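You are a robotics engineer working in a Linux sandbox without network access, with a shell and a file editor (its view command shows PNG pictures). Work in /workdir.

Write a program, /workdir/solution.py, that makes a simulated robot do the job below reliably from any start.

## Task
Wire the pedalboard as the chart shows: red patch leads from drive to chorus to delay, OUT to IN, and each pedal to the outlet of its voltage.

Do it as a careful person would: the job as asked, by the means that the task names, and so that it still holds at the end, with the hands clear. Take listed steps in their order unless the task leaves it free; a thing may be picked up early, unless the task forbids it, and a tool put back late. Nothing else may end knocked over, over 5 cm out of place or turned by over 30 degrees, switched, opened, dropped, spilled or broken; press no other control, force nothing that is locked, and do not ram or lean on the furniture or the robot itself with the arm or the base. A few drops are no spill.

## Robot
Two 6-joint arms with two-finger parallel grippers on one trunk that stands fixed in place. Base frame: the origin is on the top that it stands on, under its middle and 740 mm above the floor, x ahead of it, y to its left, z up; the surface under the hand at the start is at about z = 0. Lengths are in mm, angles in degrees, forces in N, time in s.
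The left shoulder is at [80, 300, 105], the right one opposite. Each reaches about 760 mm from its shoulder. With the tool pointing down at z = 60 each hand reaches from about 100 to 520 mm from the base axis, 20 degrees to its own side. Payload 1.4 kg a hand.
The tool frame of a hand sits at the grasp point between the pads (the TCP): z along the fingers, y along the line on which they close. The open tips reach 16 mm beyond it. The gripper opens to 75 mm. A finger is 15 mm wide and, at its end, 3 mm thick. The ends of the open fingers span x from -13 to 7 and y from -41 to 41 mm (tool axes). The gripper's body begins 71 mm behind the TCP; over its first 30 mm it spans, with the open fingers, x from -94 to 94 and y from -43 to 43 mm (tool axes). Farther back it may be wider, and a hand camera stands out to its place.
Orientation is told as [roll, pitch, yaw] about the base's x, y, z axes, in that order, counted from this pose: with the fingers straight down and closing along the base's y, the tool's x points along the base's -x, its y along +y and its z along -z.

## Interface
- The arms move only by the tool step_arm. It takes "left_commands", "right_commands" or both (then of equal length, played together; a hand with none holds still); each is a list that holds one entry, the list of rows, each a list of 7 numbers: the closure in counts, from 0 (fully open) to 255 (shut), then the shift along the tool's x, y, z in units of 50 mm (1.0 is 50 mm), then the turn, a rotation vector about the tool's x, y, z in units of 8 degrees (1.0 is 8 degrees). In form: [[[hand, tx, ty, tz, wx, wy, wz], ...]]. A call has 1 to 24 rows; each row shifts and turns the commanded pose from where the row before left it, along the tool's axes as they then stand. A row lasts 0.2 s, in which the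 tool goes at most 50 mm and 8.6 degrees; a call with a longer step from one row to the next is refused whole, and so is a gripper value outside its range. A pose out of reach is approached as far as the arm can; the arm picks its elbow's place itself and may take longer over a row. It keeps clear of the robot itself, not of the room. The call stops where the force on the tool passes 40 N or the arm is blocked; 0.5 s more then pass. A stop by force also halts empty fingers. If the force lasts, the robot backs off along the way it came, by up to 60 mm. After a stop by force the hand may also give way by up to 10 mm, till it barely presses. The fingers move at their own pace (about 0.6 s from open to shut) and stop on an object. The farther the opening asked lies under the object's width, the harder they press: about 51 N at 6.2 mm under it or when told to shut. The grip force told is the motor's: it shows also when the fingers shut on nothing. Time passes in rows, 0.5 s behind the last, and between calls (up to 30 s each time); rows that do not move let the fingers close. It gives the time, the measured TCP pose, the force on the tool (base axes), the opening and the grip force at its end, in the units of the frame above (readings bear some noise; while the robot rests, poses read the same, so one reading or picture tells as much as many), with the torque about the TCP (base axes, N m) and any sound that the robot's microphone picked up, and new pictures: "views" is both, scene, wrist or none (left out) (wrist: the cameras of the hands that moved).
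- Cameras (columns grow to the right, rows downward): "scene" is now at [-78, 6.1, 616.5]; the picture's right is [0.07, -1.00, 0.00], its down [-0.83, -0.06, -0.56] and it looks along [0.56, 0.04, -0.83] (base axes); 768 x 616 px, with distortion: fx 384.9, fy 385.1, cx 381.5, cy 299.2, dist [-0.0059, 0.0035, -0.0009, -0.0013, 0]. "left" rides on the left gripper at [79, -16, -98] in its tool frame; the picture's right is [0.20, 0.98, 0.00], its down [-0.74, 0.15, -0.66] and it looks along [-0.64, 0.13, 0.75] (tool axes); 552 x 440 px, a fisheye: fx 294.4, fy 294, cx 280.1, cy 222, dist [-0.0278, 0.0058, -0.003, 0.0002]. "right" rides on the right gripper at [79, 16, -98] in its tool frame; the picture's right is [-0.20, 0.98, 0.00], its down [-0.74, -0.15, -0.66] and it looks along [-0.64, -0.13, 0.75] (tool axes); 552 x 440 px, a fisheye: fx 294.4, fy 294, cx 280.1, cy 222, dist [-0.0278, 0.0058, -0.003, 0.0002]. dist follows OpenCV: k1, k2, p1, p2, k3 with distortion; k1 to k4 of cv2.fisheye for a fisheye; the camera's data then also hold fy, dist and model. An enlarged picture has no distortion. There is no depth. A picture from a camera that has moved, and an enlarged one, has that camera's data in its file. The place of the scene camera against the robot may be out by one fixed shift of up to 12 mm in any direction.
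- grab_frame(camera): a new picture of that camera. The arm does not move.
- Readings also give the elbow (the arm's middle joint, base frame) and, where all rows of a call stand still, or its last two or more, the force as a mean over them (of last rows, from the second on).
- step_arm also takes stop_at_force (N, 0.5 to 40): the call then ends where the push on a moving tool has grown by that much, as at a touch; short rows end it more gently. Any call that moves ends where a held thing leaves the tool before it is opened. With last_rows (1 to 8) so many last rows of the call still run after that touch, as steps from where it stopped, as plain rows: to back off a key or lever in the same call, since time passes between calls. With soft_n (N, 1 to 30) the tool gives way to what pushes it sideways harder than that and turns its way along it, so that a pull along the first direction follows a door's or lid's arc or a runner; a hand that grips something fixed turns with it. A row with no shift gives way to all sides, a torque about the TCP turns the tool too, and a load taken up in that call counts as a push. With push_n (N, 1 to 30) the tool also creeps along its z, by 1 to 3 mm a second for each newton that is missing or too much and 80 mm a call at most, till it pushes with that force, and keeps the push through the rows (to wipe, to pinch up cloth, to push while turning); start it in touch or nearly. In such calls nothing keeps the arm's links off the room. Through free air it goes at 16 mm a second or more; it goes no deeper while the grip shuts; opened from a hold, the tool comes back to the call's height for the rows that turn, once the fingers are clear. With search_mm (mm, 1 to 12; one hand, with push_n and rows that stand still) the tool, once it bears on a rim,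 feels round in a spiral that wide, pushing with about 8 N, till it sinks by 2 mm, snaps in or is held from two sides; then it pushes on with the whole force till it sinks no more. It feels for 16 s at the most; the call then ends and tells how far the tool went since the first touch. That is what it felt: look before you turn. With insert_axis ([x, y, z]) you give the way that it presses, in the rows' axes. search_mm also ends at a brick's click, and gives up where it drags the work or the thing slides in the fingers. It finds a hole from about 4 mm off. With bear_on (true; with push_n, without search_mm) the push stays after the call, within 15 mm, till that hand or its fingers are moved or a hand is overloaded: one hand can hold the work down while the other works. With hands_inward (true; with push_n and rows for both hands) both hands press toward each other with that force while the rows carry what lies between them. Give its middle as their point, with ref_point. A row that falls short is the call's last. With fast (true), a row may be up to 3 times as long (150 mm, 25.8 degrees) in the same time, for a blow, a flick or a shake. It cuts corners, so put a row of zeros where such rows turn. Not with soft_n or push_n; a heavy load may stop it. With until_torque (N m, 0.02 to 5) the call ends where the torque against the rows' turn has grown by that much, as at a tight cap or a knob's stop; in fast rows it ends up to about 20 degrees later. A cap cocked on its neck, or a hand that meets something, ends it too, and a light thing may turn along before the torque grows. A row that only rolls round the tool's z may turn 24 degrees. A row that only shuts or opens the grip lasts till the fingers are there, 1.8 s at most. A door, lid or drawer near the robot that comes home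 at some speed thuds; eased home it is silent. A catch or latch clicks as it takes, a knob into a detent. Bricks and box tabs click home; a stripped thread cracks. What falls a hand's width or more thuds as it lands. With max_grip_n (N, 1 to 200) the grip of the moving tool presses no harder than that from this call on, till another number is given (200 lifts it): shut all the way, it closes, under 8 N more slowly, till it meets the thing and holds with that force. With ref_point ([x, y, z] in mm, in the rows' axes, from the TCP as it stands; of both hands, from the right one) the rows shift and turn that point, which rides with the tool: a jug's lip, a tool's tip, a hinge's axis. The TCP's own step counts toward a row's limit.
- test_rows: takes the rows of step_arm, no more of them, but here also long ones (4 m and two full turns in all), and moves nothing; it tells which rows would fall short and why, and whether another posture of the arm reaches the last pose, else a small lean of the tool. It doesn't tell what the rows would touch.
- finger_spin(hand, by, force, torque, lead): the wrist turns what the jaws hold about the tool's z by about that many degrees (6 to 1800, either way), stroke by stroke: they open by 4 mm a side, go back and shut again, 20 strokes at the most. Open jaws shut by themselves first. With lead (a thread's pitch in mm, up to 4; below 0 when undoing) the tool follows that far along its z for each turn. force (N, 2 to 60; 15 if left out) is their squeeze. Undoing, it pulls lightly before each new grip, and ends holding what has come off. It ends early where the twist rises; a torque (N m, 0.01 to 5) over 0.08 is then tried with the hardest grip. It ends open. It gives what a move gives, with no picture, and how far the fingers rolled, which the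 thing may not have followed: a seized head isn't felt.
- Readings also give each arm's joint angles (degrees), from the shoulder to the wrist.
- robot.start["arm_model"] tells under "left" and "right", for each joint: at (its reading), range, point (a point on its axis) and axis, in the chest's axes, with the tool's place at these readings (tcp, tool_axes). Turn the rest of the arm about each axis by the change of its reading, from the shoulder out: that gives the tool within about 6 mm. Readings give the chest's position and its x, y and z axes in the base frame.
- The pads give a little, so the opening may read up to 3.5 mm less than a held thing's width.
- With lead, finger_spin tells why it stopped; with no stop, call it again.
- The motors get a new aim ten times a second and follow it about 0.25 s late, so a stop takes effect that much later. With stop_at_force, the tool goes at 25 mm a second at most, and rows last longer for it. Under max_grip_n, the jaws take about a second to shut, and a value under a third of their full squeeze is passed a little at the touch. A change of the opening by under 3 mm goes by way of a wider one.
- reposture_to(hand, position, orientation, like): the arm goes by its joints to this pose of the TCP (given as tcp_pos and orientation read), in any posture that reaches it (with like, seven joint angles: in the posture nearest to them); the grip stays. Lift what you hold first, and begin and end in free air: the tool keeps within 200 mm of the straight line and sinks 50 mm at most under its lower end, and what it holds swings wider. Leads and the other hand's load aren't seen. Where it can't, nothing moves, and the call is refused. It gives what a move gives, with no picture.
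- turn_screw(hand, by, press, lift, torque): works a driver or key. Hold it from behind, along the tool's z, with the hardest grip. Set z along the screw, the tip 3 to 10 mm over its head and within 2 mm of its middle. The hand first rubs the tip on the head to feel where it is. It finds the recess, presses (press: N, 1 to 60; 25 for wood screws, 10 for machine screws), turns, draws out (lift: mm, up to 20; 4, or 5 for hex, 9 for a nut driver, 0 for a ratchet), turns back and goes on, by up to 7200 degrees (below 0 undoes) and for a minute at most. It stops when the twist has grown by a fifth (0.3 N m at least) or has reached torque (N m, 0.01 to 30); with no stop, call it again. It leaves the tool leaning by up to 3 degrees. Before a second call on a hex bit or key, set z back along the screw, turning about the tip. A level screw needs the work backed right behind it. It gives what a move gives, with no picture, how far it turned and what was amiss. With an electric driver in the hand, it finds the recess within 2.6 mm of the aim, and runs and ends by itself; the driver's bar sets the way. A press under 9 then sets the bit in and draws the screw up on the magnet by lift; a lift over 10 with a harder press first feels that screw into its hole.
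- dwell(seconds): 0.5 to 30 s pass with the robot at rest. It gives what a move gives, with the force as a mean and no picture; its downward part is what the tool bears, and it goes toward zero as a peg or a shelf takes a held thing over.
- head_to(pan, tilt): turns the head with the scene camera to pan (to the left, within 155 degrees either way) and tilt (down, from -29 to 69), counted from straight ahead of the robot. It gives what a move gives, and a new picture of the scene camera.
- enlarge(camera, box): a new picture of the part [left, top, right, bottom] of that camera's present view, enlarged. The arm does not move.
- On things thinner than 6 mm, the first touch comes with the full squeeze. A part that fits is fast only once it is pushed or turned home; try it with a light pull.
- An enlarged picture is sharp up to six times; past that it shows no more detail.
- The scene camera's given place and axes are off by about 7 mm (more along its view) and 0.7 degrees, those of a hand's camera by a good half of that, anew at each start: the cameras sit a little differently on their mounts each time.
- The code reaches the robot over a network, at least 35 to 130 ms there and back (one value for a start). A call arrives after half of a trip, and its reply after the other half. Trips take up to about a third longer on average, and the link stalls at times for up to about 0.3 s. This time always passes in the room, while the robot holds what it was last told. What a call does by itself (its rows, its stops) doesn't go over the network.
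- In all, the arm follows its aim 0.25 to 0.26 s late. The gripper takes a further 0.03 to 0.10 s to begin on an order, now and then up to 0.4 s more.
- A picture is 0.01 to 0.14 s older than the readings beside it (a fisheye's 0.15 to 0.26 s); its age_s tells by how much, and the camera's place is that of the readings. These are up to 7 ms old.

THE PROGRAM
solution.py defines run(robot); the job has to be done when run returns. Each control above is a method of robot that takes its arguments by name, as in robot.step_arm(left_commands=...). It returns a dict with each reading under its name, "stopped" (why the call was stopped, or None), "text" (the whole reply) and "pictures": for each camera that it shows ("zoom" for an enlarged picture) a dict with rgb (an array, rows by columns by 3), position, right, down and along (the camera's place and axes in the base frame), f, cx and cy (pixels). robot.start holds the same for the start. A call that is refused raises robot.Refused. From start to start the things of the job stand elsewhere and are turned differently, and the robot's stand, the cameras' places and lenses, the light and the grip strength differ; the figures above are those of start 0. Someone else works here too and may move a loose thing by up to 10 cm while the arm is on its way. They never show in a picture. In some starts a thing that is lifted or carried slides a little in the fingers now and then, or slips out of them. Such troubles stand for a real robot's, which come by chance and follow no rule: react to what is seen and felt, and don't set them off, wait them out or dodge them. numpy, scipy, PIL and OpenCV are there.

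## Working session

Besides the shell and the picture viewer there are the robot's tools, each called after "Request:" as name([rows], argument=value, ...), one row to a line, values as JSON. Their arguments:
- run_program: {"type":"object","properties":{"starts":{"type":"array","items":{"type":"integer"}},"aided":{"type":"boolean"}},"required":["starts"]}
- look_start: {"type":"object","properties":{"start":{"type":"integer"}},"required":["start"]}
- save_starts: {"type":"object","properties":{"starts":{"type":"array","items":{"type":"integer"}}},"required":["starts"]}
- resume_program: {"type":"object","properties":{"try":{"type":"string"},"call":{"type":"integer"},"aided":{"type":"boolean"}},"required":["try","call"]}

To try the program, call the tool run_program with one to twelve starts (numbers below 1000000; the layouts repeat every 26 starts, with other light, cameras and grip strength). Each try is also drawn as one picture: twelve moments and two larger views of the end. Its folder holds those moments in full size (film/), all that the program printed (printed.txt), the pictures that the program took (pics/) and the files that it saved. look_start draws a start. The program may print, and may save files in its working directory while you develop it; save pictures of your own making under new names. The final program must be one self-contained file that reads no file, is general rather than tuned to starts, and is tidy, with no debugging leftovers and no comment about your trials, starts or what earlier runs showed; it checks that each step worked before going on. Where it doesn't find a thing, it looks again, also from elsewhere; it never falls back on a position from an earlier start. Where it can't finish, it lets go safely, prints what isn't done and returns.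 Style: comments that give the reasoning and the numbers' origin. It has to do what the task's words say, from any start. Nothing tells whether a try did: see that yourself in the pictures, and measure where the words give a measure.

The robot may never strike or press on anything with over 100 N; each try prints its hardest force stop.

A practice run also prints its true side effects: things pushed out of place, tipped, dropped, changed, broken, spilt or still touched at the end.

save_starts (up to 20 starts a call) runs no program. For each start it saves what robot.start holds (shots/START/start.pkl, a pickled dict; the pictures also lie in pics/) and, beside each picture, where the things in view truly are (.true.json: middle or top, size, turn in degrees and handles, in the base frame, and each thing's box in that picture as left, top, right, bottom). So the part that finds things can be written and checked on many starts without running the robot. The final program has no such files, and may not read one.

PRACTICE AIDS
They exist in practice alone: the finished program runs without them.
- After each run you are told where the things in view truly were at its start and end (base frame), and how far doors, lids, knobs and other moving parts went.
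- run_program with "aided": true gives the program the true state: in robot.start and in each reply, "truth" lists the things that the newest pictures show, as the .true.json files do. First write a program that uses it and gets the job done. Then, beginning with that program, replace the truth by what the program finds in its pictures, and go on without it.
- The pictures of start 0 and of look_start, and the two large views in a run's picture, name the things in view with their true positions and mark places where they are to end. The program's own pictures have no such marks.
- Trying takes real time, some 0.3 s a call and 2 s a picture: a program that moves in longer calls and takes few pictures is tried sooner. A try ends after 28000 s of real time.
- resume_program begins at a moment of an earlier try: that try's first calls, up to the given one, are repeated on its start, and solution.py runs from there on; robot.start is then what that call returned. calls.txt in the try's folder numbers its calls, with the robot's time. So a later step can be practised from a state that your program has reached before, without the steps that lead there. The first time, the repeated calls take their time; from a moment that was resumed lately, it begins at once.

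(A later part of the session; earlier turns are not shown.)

```bash
cd /workdir && cat src/20_board.py d3.py t40.py sm.py tops.py dev.py
```

```text
# ---------------------------------------------------------------------------------------------
# The pedalboard. All work is planned in its frame: the origin is on the table under the middle
# of the boxes' front plane, x runs into the sockets, y to the left, z up. The sizes are the
# product's, measured in enlarged pictures against its overall length of 502 mm.
# ---------------------------------------------------------------------------------------------
DECK = 25.0                                       # top of the board under the boxes
BOARD = (-13, -253, 0), (140, 253, DECK + 3)      # its corners, with the cheeks at its ends
SOCKET_Z = 39.0
#         name      middle y  half width  depth  top   socket pitch
BOXES = {"drive": (187.0, 47.0, 114.0, 63.0, 30.0),
         "chorus": (69.0, 47.0, 114.0, 63.0, 30.0),
         "delay": (-49.0, 47.0, 114.0, 63.0, 30.0),
         "supply": (-177.0, 56.0, 80.0, 63.0, 36.0)}
PEDALS = ("drive", "chorus", "delay")
IN, POWER, OUT = 0, 1, 2                          # a pedal's sockets from left to right
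SOCKETS = {(name, k): np.array([0.0, y + (1 - k) * pitch, SOCKET_Z])
           for name, (y, _, _, _, pitch) in BOXES.items() for k in range(3)}
MOUTH = np.array([0.0, 0.2, 0.45])                # a socket's axis, against where its dark disc shows
STEP = 0.25                                       # mm per pixel of a rectified patch


def colour_maps(rgb):
    """How yellow, blue and green each pixel is (0 to 1), whatever the light's cast."""
    r, g, b = np.moveaxis(rgb + 4, -1, 0)
    top = rgb.max(-1)
    yellow = np.clip((0.34 - b / r) / 0.1, 0, 1) * (g > 0.5 * r) * (g < 1.1 * r) * (top > 50)
    blue = np.clip((b / r - 1.35) / 0.3, 0, 1) * (b > g) * (top > 50)
    green = np.clip((g / np.maximum(r, b) - 1.15) / 0.15, 0, 1) * (top > 40)
    return np.stack([yellow, blue, green]).astype(np.float32)


def colour_model():
    """Points on the pedals and just around them, the colour map (index) to read at each, and a
    weight: above zero where that colour should show, below zero where it should not."""
    model = []
    for kind, name in enumerate(PEDALS):
        y, half, depth, top, _ = BOXES[name]
        for dy in np.linspace(2 - half, half - 2, 9):
            for x, z, w in ((0, DECK + 2, 1), (0, DECK + 7, 1), (0, DECK - 2, -1), (0, DECK - 7, -1),
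                            (0, top - 17, 1), (22, top, 0.5), (depth - 5, top, 0.5), (depth + 5, top, -0.5)):
                model.append((x, y + dy, z, kind, w))
        for side in (-1, 1):
            for z in (DECK + 2, DECK + 5, DECK + 8):
                model += [(0, y + side * (half + dy), z, kind, -np.sign(dy)) for dy in (-6, -2, 2, 6)]
    model = np.array(model)
    return model[:, :3], model[:, 3].astype(int), model[:, 4] / model[:, 4].clip(0).sum()


def find_board(view):
    """The board's frame in the frame of the view's pose, to about 10 mm: the place on the table
    where a yellow, a blue and a green box stand side by side. None if there is none. The search
    ends with the arms' reach, short of where the chart shows the same three colours."""
    step, best = 4.0, (0.5, None)
    for yaw in range(-30, 31, 6):
        axes = turn(yaw * Z)
        plane = grid([420, 0, BOXES["drive"][3]], axes[:, 1], axes[:, 0], 640, 200, step)
        maps = colour_maps(np.nan_to_num(view.sample(plane)))
        fits = []
        for name, colour in zip(PEDALS, maps):    # a box of that colour, with less of it all round
            y, half, depth = np.array(BOXES[name][:3]) / step
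            inner = cv2.blur(colour, (int(2 * half), int(depth)))
            outer = cv2.blur(colour, (int(2 * half) + 10, int(depth) + 10))
            fits.append(np.roll(2 * inner - outer, (-round(depth / 2 - 4), -round(y)), (0, 1)).clip(0))
        score = np.prod(fits, 0) ** (1 / 3)
        at = np.unravel_index(score.argmax(), score.shape)
        if score[at] > best[0]:
            best = score[at], Pose(axes, plane[at] * [1, 1, 0])
    return best[1]


def coarse_register(view, sigma):
    """Move the camera's pose till the coloured boxes fall on their colours (a cross-entropy
    search). Returns the share of the model's points that then agree."""
    maps = np.stack([cv2.GaussianBlur(m, (0, 0), 1.2) for m in colour_maps(view.rgb)])
    points, kinds, weight = colour_model()
    rng, sigma = np.random.default_rng(0), np.array(sigma, float)
    mean, cov = np.zeros(6), np.diag(sigma ** 2)
    for _ in range(18):
        d = rng.multivariate_normal(mean, cov, 500)
        px = view.lens((points - (view.pose.p + d[:, None, :3])) @ (turn(d[:, 3:]) @ view.pose.R))
        ok = view.inside(px)
        u, v = np.moveaxis(np.rint(px * ok[..., None]).astype(int), -1, 0)
        agree = (maps[kinds, v, u] * ok) @ weight
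        best = d[np.argsort(0.004 * ((d / sigma) ** 2).sum(1) - agree)[:50]]
        mean, cov = best.mean(0), 1.3 * np.cov(best.T) + np.diag((0.02 * sigma) ** 2)
    view.pose = view.pose.nudged(mean)
    return agree.max()


def hole_template():
    """A socket as it looks from the front: a dark disc of about 6.5 mm in a bright face."""
    r = np.linalg.norm(grid(np.zeros(3), Y, Z, 6.5, 6.5, STEP), axis=-1)
    return cv2.GaussianBlur((r > 3.2).astype(np.float32), (0, 0), 0.4 / STEP)


class Mark:
    """A flat patch of the board with a known look, which a camera can find again."""

    def __init__(self, centre, a, b, look, socket=None):
        self.centre, self.a, self.b, self.look, self.socket = np.array(centre, float), a, b, look, socket

    def find(self, view, reach, image):
        """Where the patch shows in the picture (pixel), looking up to reach mm around."""
        h, w = self.look.shape
        patch = view.sample(grid(self.centre, self.a, self.b, (w // 2) * STEP + reach,
                                 (h // 2) * STEP + reach, STEP), image)
        if np.isnan(patch).mean() > 0.25:
            return None
        patch[np.isnan(patch)] = np.nanmedian(patch)
        value, shift = peak(cv2.matchTemplate(patch, self.look, cv2.TM_CCOEFF_NORMED))
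        if value < 0.8:
            return None
        return view.pixels(self.centre + STEP * (shift[0] * self.a + shift[1] * self.b))


HOLES = [Mark(p - 0.5 * X, Y, Z, hole_template(), key) for key, p in SOCKETS.items()]   # rims stand proud


def tones(view):
    """One grey picture for holes and one for print. Holes are dark in the strongest colour
    channel; the print is white or black, which stands out best in red on every box."""
    return np.ascontiguousarray(view.rgb.max(-1)), np.ascontiguousarray(view.rgb[..., 0])


def register(views, marks, sigma, reaches=(6, 2.5)):
    """Refine the common pose of pictures from one camera place by the marks that they show.
    The believed pose counts as a weak measurement. Returns the marks found, and their pixels."""
    start, found = views[0].pose, []
    images = [tones(v) for v in views]
    d = np.zeros(6)
    for reach in reaches:
        found = [(v, m, px) for v, (holes, ink) in zip(views, images) for m in marks
                 for px in [m.find(v, reach, holes if m.socket else ink)] if px is not None]
        if len(found) < 3:
            break

        def misses(d_):                           # in mm at the mark's distance
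            pose = start.nudged(d_)
            return np.array([(v.pixels(m.centre, pose) - px) * np.linalg.norm(m.centre - pose.p) / v.f
                             for v, m, px in found])
        for scale in (5, 1.5):                    # marks are good to about 0.2 mm
            d = least_squares(lambda d_: np.r_[misses(d_).ravel() / 0.2, d_ / sigma], d,
                              loss="cauchy", f_scale=scale).x
        found = [f for f, miss in zip(found, misses(d)) if np.linalg.norm(miss) < 0.9]
        for v in views:
            v.pose = start.nudged(d)
    return found


def print_marks(views):
    """The printed labels as the scene camera shows them now, to be found by the hand cameras.
    They stay in sight when the sockets are filled."""
    spots = []
    for (name, _), p in SOCKETS.items():
        spots.append(((0, p[1], SOCKET_Z + 17.5), Y, Z, 13, 5.5))
        spots.append(((11.0, p[1], BOXES[name][3]), Y, X, 13, 7))
    marks = []
    for centre, a, b, half_a, half_b in spots:
        for view in views:
            look = view.sample(grid(centre, a, b, half_a, half_b, STEP), tones(view)[1])
            if not np.isnan(look).any():
                marks.append(Mark(centre, a, b, cv2.GaussianBlur(look, (0, 0), 0.55 / STEP)))
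                break
    return marks


from d2 import *
class Fake:
    def __init__(s,start): s.start=start
    def test_rows(s,**k): return {'text':''}
_logs={}
def bench_at(run,n):
    "the bench at the look that ended with call n"
    run=run.replace('/','_start')
    if run not in _logs: _logs.clear(); _logs[run]=loadlog(run),notes(run)
    log,nts=_logs[run]; st=log[0][2]; st=dict(st,pictures={c:dict(p,rgb=cv2.imread(p['file'])[:,:,::-1]) for c,p in st['pictures'].items()})
    b=Bench(Fake(st)); k=[k for w,i,k in nts if w=='look' and i==n][0]
    zs=[pic(log,j) for j in [i for i in range(n+1) if log[i][0]=='enlarge' and log[i][1]['camera']=='scene' and log[i][1]['box'][2]-log[i][1]['box'][0]>200][-3:]]
    w=[i for i in range(n+1) if log[i][0]=='head_to' or log[i][0]=='grab_frame' and log[i][1]['camera']=='scene'][-1]
    vs=zs+[pic(log,w)]
    for v in vs: v.pose=Pose(*k['scene'])
    b.scene=vs[-1]; b.views=vs; b.overhead=Overhead(vs); b.truth=log[w][2].get('truth')
    for arm in b.arms: arm.base=Pose(*k['base'])
    for e,s in zip(b.ends,k['sockets']): e.socket=s
    if 'ends' in k:
        for e,(seen,cable,tried,home) in zip(b.ends,k['ends']):
            e.seen=seen and Lying(e.kind,*seen); e.places=[e.seen]*bool(seen); e.cable=cable; e.home=home; e.tried=[t if isinstance(t,str) else (t[0],getattr(b,t[1])) for t in tried]
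        for arm,err in zip(b.arms,k['errors']): arm.errors=err
    else:
        for kind in (PATCH,BARREL):
            es=[e for e in b.ends if e.kind is kind]
            if not all(e.socket for e in es): identify(b.overhead,es,{e:b.projected(e) for e in es if e.socket})
    return b
def desc(b,m):
    if m is None: return None
    e=m.end
    return (m.what,b.ends.index(e),e.seen.middle.round().tolist(),round(e.seen.yaw),m.arm.side[0],round(float(m.cost),1),m.socket if m.what=='plug' else (m.spot.middle.round().tolist(),round(m.spot.yaw)),(m.tools[0](CORNER)[:2].round().tolist(),m.tools[-1](CORNER)[:2].round().tolist()) if m.what=='tow' else '')
from d3 import *
import time
for r in sys.argv[1:]:
    run=r.replace('/','_start'); n=[i for w,i,k in notes(run) if w=='look'][0]
    b=bench_at(r,n); t=time.time()
    print(r,int(r.split('/')[1])%26,[round(float(urgency(b,e)),1) for e in b.ends[4:]],desc(b,next_move(b)),round(time.time()-t,1))
import sys,glob,re
for d in sorted(glob.glob(f'runs/{sys.argv[1]}*'),key=lambda d:int(d.split('start')[1])):
    out=[]
    for l in open(d+'/out.txt'):
        m=re.match(r'\[(\d+) \d+s\] (STEP|SETBACK|DONE|STUCK|SEARCH|Trace)(.*)',l)
        if not m: 
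            if re.match(r'\w*Error',l): out.append(l.strip())
            continue
        n,w,r=m.groups(); r=r.split()
        if w=='STEP':
            if r[0]=='reseat': out.append(f'{n}:RESEAT'); continue
            c=r[r.index('cost')+1]; arm=r[r.index('cost')-1][0]
            out.append(f"{n}:{r[0][0].upper()}{r[1]}{arm}{'~' if 'rev' in l else ''}"+(f'({float(c):.0f})' if float(c)>7 else ''))
        elif w=='SETBACK': out.append('!'+' '.join(x for x in r if x not in('the','left','right'))[:34]+'!')
        else: out.append(w)
    s=int(d.split('start')[1]); print(f'{s}/L{s%26}',' '.join(out))
from dev import *
# tops.py RUN[:call,call..] ...   (the last look up to that call; -1 = last)
ims=[]
for a in sys.argv[1:]:
    run,_,calls=a.partition(':')
    d=glob.glob(f'runs/{run.replace("/","_start")}*')[0]; num=lambda f:int(f.split('_')[-1][:-4]); fs=sorted(glob.glob(d+'/top_*.jpg'),key=num)
    if calls: fs=[fs[int(c)] if int(c)<0 else [f for f in fs if num(f)<=int(c)][-1] for c in calls.split(',')]
    for f in fs:
        im=cv2.imread(f)[:,:,::-1][150:610,110:900].copy(); cv2.putText(im,run.split('/')[-1]+':'+f.split('_')[-1][:-4],(5,20),0,.7,(255,255,255),2); ims.append(im)
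k=1 if len(ims)<=4 else .66
save(tile([cv2.resize(im,None,fx=k,fy=k,interpolation=cv2.INTER_AREA) for im in ims],min(len(ims),2 if len(ims)<=4 else 3)))
import glob, pickle, json, sys, os
_src=''.join(open(f).read() for f in sorted(glob.glob('/workdir/src/*.py')))
open('/workdir/all_src.py','w').write(_src)
exec(compile(_src,'/workdir/all_src.py','exec'))
np.set_printoptions(precision=2,suppress=True,linewidth=220)
def loadpic(f):
    f=f[:-4] if f.endswith('.png') else f
    p=json.load(open(f+'.json')); p['rgb']=cv2.imread(f+'.png')[:,:,::-1].copy(); return p
_r=open('/workdir/rec.py').read();exec(_r[:_r.index('class Rec')]);loadlog=_loadlog
def V(p):
    if 'rgb' not in p: p=dict(p,rgb=cv2.imread(p['file'])[:,:,::-1].copy())
    return View(p)
def save(im,name='a'):
    cv2.imwrite(f'/workdir/v/{name}.png',np.nan_to_num(im).clip(0,255).astype(np.uint8)[...,::-1] if im.ndim==3 else np.nan_to_num(im).clip(0,255).astype(np.uint8))
def tile(ims,cols):
    h=max(i.shape[0] for i in ims);w=max(i.shape[1] for i in ims)
    out=np.zeros((h*((len(ims)+cols-1)//cols),w*min(cols,len(ims)),3),np.float32)
    for k,i in enumerate(ims):
        if i.ndim==2:i=np.dstack([i]*3)
        out[k//cols*h:k//cols*h+i.shape[0],k%cols*w:k%cols*w+i.shape[1]]=np.nan_to_num(i)
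    return out
def toolpose(r,h): return Pose(Rotation.from_euler('xyz',r[h+'_orientation'],degrees=True).as_matrix()@DOWN,r[h+'_tcp_pos'])
def draw_plug(v,kind,pose,tool=None,gap=0,col=(0,255,0),im=None):
    im=v.rgb.copy() if im is None else im
    pts,_,_=outline(kind,pose.inv()(v.pose.p))
    hid=behind_fingers((tool.inv()@pose)(pts),tool.inv()(v.pose.p),gap) if tool is not None else np.zeros(len(pts),bool)
    for p,hh in zip(v.pixels(pose(pts)),hid): cv2.circle(im,tuple(int(round(x)) for x in p),1,(0,0,255) if hh else col,-1)
    return im
def commands(log,h):
    "commanded pose after each call"
    cmd=toolpose(log[0][2],h); out={}
    for i,(n,k,r) in enumerate(log):
        if n=='step_arm' and h+'_commands' in k:
            for row in k[h+'_commands'][0]: cmd=cmd@Pose(turn(np.array(row[4:])*8),np.array(row[1:4])*50)
            out[i]=cmd
        if n=='step_arm' and r['stopped']: cmd=toolpose(r,h)
        if n=='reposture_to' and k['hand']==h: cmd=Pose(Rotation.from_euler('xyz',k['orientation'],degrees=True).as_matrix()@DOWN,k['position'])
    return out
def notes(run): return pickle.load(open(glob.glob(f'/workdir/runs/{run}*')[0]+'/notes.pkl','rb'))
def note(*a,**k): pass
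def pic(log,i):
    p=log[i][2]['pictures']; return V(next(iter(p.values())))
def labels_of(log):
    i=[i for i,l in enumerate(log) if l[0]=='head_to'][0]
    s=pic(log,i); B=find_board(s); s.pose=B.inv()@s.told; coarse_register(s,[12]*3+[.8]*3)
    zs=[pic(log,i+k) for k in (1,2,3)]
    for z in zs: z.pose=s.pose
    register(zs[:2],HOLES,[10]*3+[.5]*3,(8,3)); return print_marks(zs[:2]),zs
def look_of(run,n):
    log=loadlog(run); k=[k for w,i,k in notes(run) if w=='look' and i==n][0]
    vs=[pic(log,j) for j in [i for i in range(n+1) if log[i][0]=='enlarge' and log[i][1]['camera']=='scene'][-3:]]
    for v in vs: v.pose=Pose(*k['scene'])
    return Overhead(vs),vs,k
```

```bash
cd /workdir; cat d2.py; python sm.py 023; python sm.py 021; python tops.py 023/134:0,60 023/135:60 023/136:60 023/137:60 023/138:60 023/139:60 023/140:60 023/141:60 2>&1 | tail -3
```

```text
from dev import *
def scene_of(run):
    log=loadlog(run); pic=lambda i,c: V(log[i][2]['pictures'][c])
    s=pic(3,'scene'); B=find_board(s); s.pose=B.inv()@s.told; coarse_register(s,[12]*3+[.8]*3)
    zs=[pic(i,'zoom') for i in (4,5,6)]
    for z in zs: z.pose=s.pose
    register(zs[:2],HOLES,[10]*3+[.5]*3,(8,3)); s.pose=zs[2].pose=zs[0].pose
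    return s,zs
def mosaic(views,step=1.0,z=3):
    g=grid([-40,-90,z],-Y,-X,440,300,step); out=np.full(g.shape,np.nan,np.float32)
    for v in views[::-1]:
        im=v.sample(g); ok=~np.isnan(im[...,0]); out[ok]=im[ok]
    return out
def show_top(o,plugs=(),lines=(),crop=None,mask=False):
    im=np.ascontiguousarray(o.rgb.copy())
    if mask: im=np.ascontiguousarray(np.dstack([255*o.maps['red'],255*o.maps['black'],160*o.maps['hidden']]))
    P=lambda p:tuple(int(v) for v in cells(p)[::-1])
    for k,l in enumerate(lines):
        if l is not None:
            for p in l: cv2.circle(im,P(p),1,[(0,255,255),(255,0,255),(255,255,0),(255,255,255),(80,160,255)][k%5],-1)
    for p in plugs:
        cv2.line(im,P(p.at(0.)),P(p.at(p.kind.length)),(0,255,0),1); cv2.circle(im,P(p.at(0.)),2,(0,255,0),-1)
    im=np.ascontiguousarray(im[::-1,::-1])
    for p in plugs:
        c=P(p.at(-8.)); cv2.putText(im,'%.2f'%p.score,(im.shape[1]-c[0],im.shape[0]-c[1]),0,.4,(255,255,255),1)
    return im
134/L4 41:C6l~(7) 62:P9r(9) 95:P8r 126:T7r !arm was held back! 142:T7r !arm was held back! 158:T7r(9) !came out ('delay', 1)! 174:T6r 191:P6r 232:P3l 271:P2r 303:P1l(19) 335:P0l 366:P4r 397:C5r 418:T5r 435:T5r(7) 452:T5l(13) 469:T5l(12) !arm was stopped (stopped in row 11! 487:P5l(14) 518:P7r(19) 552:T8l 571:T8r 588:P8r DONE
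135/L5 43:P9r 75:P8r 106:P2l 138:P3r 170:P1l(11) 204:P0l 235:P5r 266:C4r 289:P4l 320:P6r !power plug isn't where it should b! 332:P7r 361:C6r~ 380:T6r !power cable isn't where it should ! 391:P6r DONE
136/L6 44:P7l 100:P6l 132:P1l(19) 165:P0l 196:C2l~(14) 215:C3r~(14) !arm was stopped (out of reach)! 225:T3l(14) 244:T2l(24) 262:P2l(34) 296:T3l(13) !patch cable isn't where it should ! 306:T3l(16) !patch cable isn't where it should ! 316:T3l(21) 332:P3l 365:P5r 396:C4r 417:P4l 447:T9r(12) 465:P9r 496:T8r(10) 513:P8l DONE
137/L7 43:P5r 76:P4r 109:P3l 141:C2l~ 164:T2l 179:C2r(9) 198:T2l(8) 213:C2r(11) 233:P2l 265:T1l(10) 282:P1l(8) 313:P0l 345:P9r 375:P8l(10) !arm was held back! !came out ('delay', 1)! 398:T7r(13) 413:C7r(7) 432:T6r(28) !arm was held back! 448:T6r(29) !came out ('supply', 2)! 467:C4r 490:T4l 509:C4l 532:T4l 551:P4l 583:P9r(10) 618:P8l !arm was held back! 643:C8l 664:P8l 696:P7r(9) 727:T6r(24) !arm was stopped (stopped in row 4 ! 743:T6r(30) 760:T6l(12) 777:P6l !came out ('supply', 2)! 810:C9l 830:C9l~(8) STUCK
138/L8 !arm was stopped (out of reach)! !arm was stopped (out of reach)! !arm was stopped (out of reach)! !arm was stopped (out of reach)! !arm was stopped (out of reach)! !arm was stopped (out of reach)! !arm was stopped (out of reach)! !arm was stopped (out of reach)! !arm was stopped (out of reach)! !arm was stopped (out of reach)! !arm was stopped (out of reach)! !arm was stopped (out of reach)! !arm was stopped (out of reach)! !arm was stopped (out of reach)! !arm was stopped (out of reach)! !arm was stopped (out of reach)! !arm was stopped (out of reach)! !arm was stopped (out of reach)! !arm was stopped (out of reach)! !arm was stopped (out of reach)! !arm was stopped (out of reach)! !arm was stopped (out of reach)! !arm was stopped (out of reach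)! !arm was stopped (out of reach)! !arm was stopped (out of reach)! !arm was stopped (out of reach)! !arm was stopped (out of reach)! !arm was stopped (out of reach)! !arm was stopped (out of reach)! !arm was stopped (out of reach)! !arm was stopped (out of reach)! !arm was stopped (out of reach)! !arm was stopped (out of reach)! !arm was stopped (out of reach)! !arm was stopped (out of reach)! !arm was stopped (out of reach)! STUCK
139/L9 41:C5l~ 62:P5r 98:P4r 130:P2l 168:P3r 204:P1l(10) 236:P0l 268:P7r 299:C6l~(12) 318:T6l(13) 333:C6r(14) 355:P6l !hand holds 3.3 mm instead of 10.8! SEARCH 382:T6r(19) SEARCH 407:T6r(27) !power cable isn't where it should ! SEARCH 426:T6r(28) 444:P6l(14) !power plug isn't where it should b! 457:T6l(18) !arm was held back! SEARCH 484:T6r(24) SEARCH 509:T6r(26) SEARCH 535:T6r(29) SEARCH 559:T6l(24) 577:C6r~(17) SEARCH 606:T8r(25) 623:T8l(11) !arm was stopped (stopped in row 8 ! SEARCH 646:T8r(28) !power cable isn't where it should ! SEARCH 668:T8l(31) SEARCH 694:T8r(26) SEARCH 719:T8r(28) !power cable isn't where it should ! SEARCH 742:P8l(22) !hand holds 2.1 mm instead of 10.8! 758:C8r(25) !power plug isn't where it should b! 768:C8r(31) !power plug isn't where it should b! 778:T8r(33) !arm was held back! 797:P8l(18) !power plug isn't where it should b! 810:T8l(20) STUCK
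140/L10 42:P4r 77:P5r 117:P0l(15) 153:P1r 184:T3l(26) !arm was stopped (stopped in row 11! 201:C2l~(33) 222:P2l(27) 253:T3l(19) 268:C3l~(9) 288:P3l 323:P8r 356:C9l~(12) 378:P9l 409:P7r 443:P6r DONE
141/L11 43:P9r 74:P8r 104:T7r(9) 121:P1l(7) 154:P0r 184:T3l(13) 204:T3l(25) !arm was stopped (stopped in row 3 ! 224:T3l(26) 242:P2l(39) 278:P3l 310:P7r 339:C6r(8) 360:T6l 377:P6l 408:P5r 438:T4r(11) !hand doesn't feel one power cable! 452:T4r(14) !arm was stopped (stopped in row 1 ! SEARCH STUCK
124/L20 45:P9r !hand feels 9.6 mm instead of 10.8! 61:T9r 78:P9r 109:P8r 138:T6r(12) 155:P1l 187:P0r 222:P3l(18) 256:P2l 289:P5r 321:C4r 341:P4l !came out ('delay', 1)! 371:P8r SEARCH 434:T6l(15) !hand feels 0.0 mm instead of 3.4! 451:P6r(14) !hand feels 7.5 mm instead of 10.8! SEARCH 495:P6r(17) !hand feels 8.2 mm instead of 10.8! 511:T6r(19) !arm was held back! !came out ('drive', 1)! 528:T4r(31) !hand feels 0.1 mm instead of 3.4! 542:T4r(30) 558:T4r(31) !hand feels 0.0 mm instead of 3.4! 572:T4r(33) 588:T4r(34) 603:C4r(17) 623:P4l(14) !hand camera doesn't find board whe! !came out ('delay', 1)! 683:RESEAT !hand feels 7.3 mm instead of 10.8! 699:RESEAT !hand holds 0.0 mm instead of 10.8! 717:RESEAT !hand feels 8.0 mm instead of 10.8! 734:T8r(12) SEARCH STUCK
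125/L21 43:P8r !hand feels 9.6 mm instead of 10.8! 59:C8l~ !hand feels 9.6 mm instead of 10.8! 75:T8r 92:P8r !hand feels 9.6 mm instead of 10.8! 108:C8l~(7) !hand feels 14.5 mm instead of 10.8! 124:T8r(8) 141:P8r 172:P9r 203:T7r(8) 218:C3r~(14) 239:P3l(8) 270:P2r 302:P1l(16) 333:P0l 362:P7r !grip is too near tip for plug to g! 388:P4r 418:C5r(8) 436:T5r(7) 453:P5l !hand feels 9.5 mm instead of 10.8! 469:P5l(7) 499:C6l~(19) 519:P6r(13) 551:T7r(10) 568:P7r DONE
126/L22 41:C9l~ 60:P8r 93:P9r 129:T7r(8) 146:P0l(9) 176:P1l 206:P3l(15) 236:P2l 269:P6r 297:C7r 318:P7l 350:P4r 386:C5r !hand feels 9.6 mm instead of 10.8! 400:C5r(13) 420:P5l DONE
127/L23 43:C1r~ 64:P1l 93:P0r 123:P2l 157:P3l 193:P9r 226:C8r 246:P8l 275:P7r 303:C6r 323:P6l !hand feels 9.3 mm instead of 10.8! 339:T6l 357:P6l 392:P5r 423:P4r !hand feels 9.6 mm instead of 10.8! 439:T4r 456:P4r DONE
128/L24 42:P7r(8) 74:P6r 103:T8l 121:P1l(10) 159:P0l 190:P3l 221:T2l 238:P2l 269:P9r !came out ('delay', 1)! 298:C8r 318:P8l 347:T6r(21) !hand feels 0.0 mm instead of 3.4! 361:T6r(27) !hand feels 0.2 mm instead of 3.4! 375:T6r(31) !hand feels 2.1 mm instead of 3.4! 390:P6r 426:P5r 459:C4r 478:P4r DONE
129/L25 43:P5r 75:P4r 106:T9r(10) 123:P3l(8) !arm was stopped on its way down! 139:C3r~(12) 159:T3l(12) 176:P3l(12) 216:P2r 255:P0l(20) 286:P1l 320:P9r !hand feels 9.6 mm instead of 10.8! 338:P7r 367:C6r(7) 387:P6l 419:C9l~(13) 439:P8r 473:P9l !hand camera doesn't find board whe! !came out ('supply', 2)! 498:P7r SEARCH 536:T9r !hand feels 0.0 mm instead of 3.4! SEARCH 560:T9r(9) !arm was held back! SEARCH 587:P9r(8) !hand feels 9.5 mm instead of 10.8! SEARCH 611:T9r(11) !came out ('supply', 2)! SEARCH 634:T7l(11) !arm was held back! 654:T7l(9) !power cable isn't where it should ! 667:T7l(12) 684:T7l(13) 700:P7r(8) !hand feels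 8.0 mm instead of 10.8! 717:P7r 748:C9r !hand feels 9.6 mm instead of 10.8! 764:P9r(10) DONE
130/L0 43:P2l 77:P3l 112:T1l(14) 128:P1l(14) 160:P0l 195:P9r 223:C8r 244:P8l !hand feels 9.6 mm instead of 10.8! 260:T8l 277:P8l 311:P7r 358:C6r(7) !hand feels 9.6 mm instead of 10.8! 372:T6r(13) 387:C6r(9) !hand feels 9.5 mm instead of 10.8! 401:C6r(15) !hand feels 9.6 mm instead of 10.8! 415:T6r(15) 430:T6r(10) 447:P6l !hand feels 9.5 mm instead of 10.8! 463:P6l 494:C5l~(7) 514:P5r 548:P4r !hand feels 9.4 mm instead of 10.8! 564:C4l~ !hand feels 9.6 mm instead of 10.8! 580:P4r DONE
131/L1 43:P9r 74:P8r 104:P0l 135:P1r 166:P2l(17) 197:P3l 228:P4r 256:C5r 276:P5l !hand feels 9.6 mm instead of 10.8! 292:T5r 309:P5l 343:P7r 377:P6r DONE
132/L2 41:C7l~ 60:P6r 93:P7r 124:P3l 162:P2r 198:P1l(14) 229:P0l 260:P5r 289:C4r 309:P4l !hand feels 9.6 mm instead of 10.8! 325:T4r 342:P4l 373:P8r 406:P9r DONE
133/L3 40:T7r 55:T5r 72:P1l 102:P0r 140:P3l(16) 174:P2l 207:P5r 236:C4r !hand feels 9.6 mm instead of 10.8! 250:C4r(11) !hand feels 9.6 mm instead of 10.8! 264:T4r(13) !hand feels 0.8 mm instead of 3.4! 278:T4r(15) 293:C4r(13) 313:P4l 345:P7r 375:P6r 414:T8r 431:P8r !hand feels 9.6 mm instead of 10.8! 447:C8l~ 468:C8l~ 494:P8r 532:P9r DONE
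    if calls: fs=[fs[int(c)] if int(c)<0 else [f for f in fs if num(f)<=int(c)][-1] for c in calls.split(',')]
                                              ~~~~~~~~~~~~~~~~~~~~~~~~~~~~~~~~~^^^^
IndexError: list index out of range
```

```bash
cd /workdir && python tops.py 021/130:45 021/131:45 021/132:45 021/133:45 023/134:45 023/135:45 023/136:45 023/137:45 023/139:45 023/140:45 023/141:45 021/124:45 2>&1 | tail -3; ls runs | tr '\n' ' '
```

```text
003_start0 004_start0 005_start0 006_start0 007_start0 008_start0 009_start0 010_start0 011_start0 012_start26 012_start27 012_start28 012_start29 012_start30 012_start31 012_start32 012_start33 012_start34 012_start35 012_start36 012_start37 013_start34 014_start27 014_start34 015_start52 015_start53 015_start55 015_start56 015_start57 015_start60 015_start61 015_start69 016_start0 017_start78 017_start79 017_start80 017_start81 017_start82 017_start83 017_start84 017_start85 017_start86 017_start87 018_start78 018_start79 018_start80 018_start81 018_start82 018_start83 019_start104 019_start105 019_start106 019_start107 019_start108 019_start109 019_start110 019_start111 019_start112 019_start113 020_start114 020_start115 020_start116 020_start117 020_start118 020_start119 020_start120 020_start121 020_start122 020_start123 021_start124 021_start125 021_start126 021_start127 021_start128 021_start129 021_start130 021_start131 021_start132 021_start133 022_start124 023_start134 023_start135 023_start136 023_start137 023_start138 023_start139 023_start140 023_start141 024_start137 025_start140 026_start140 027_start134 
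```

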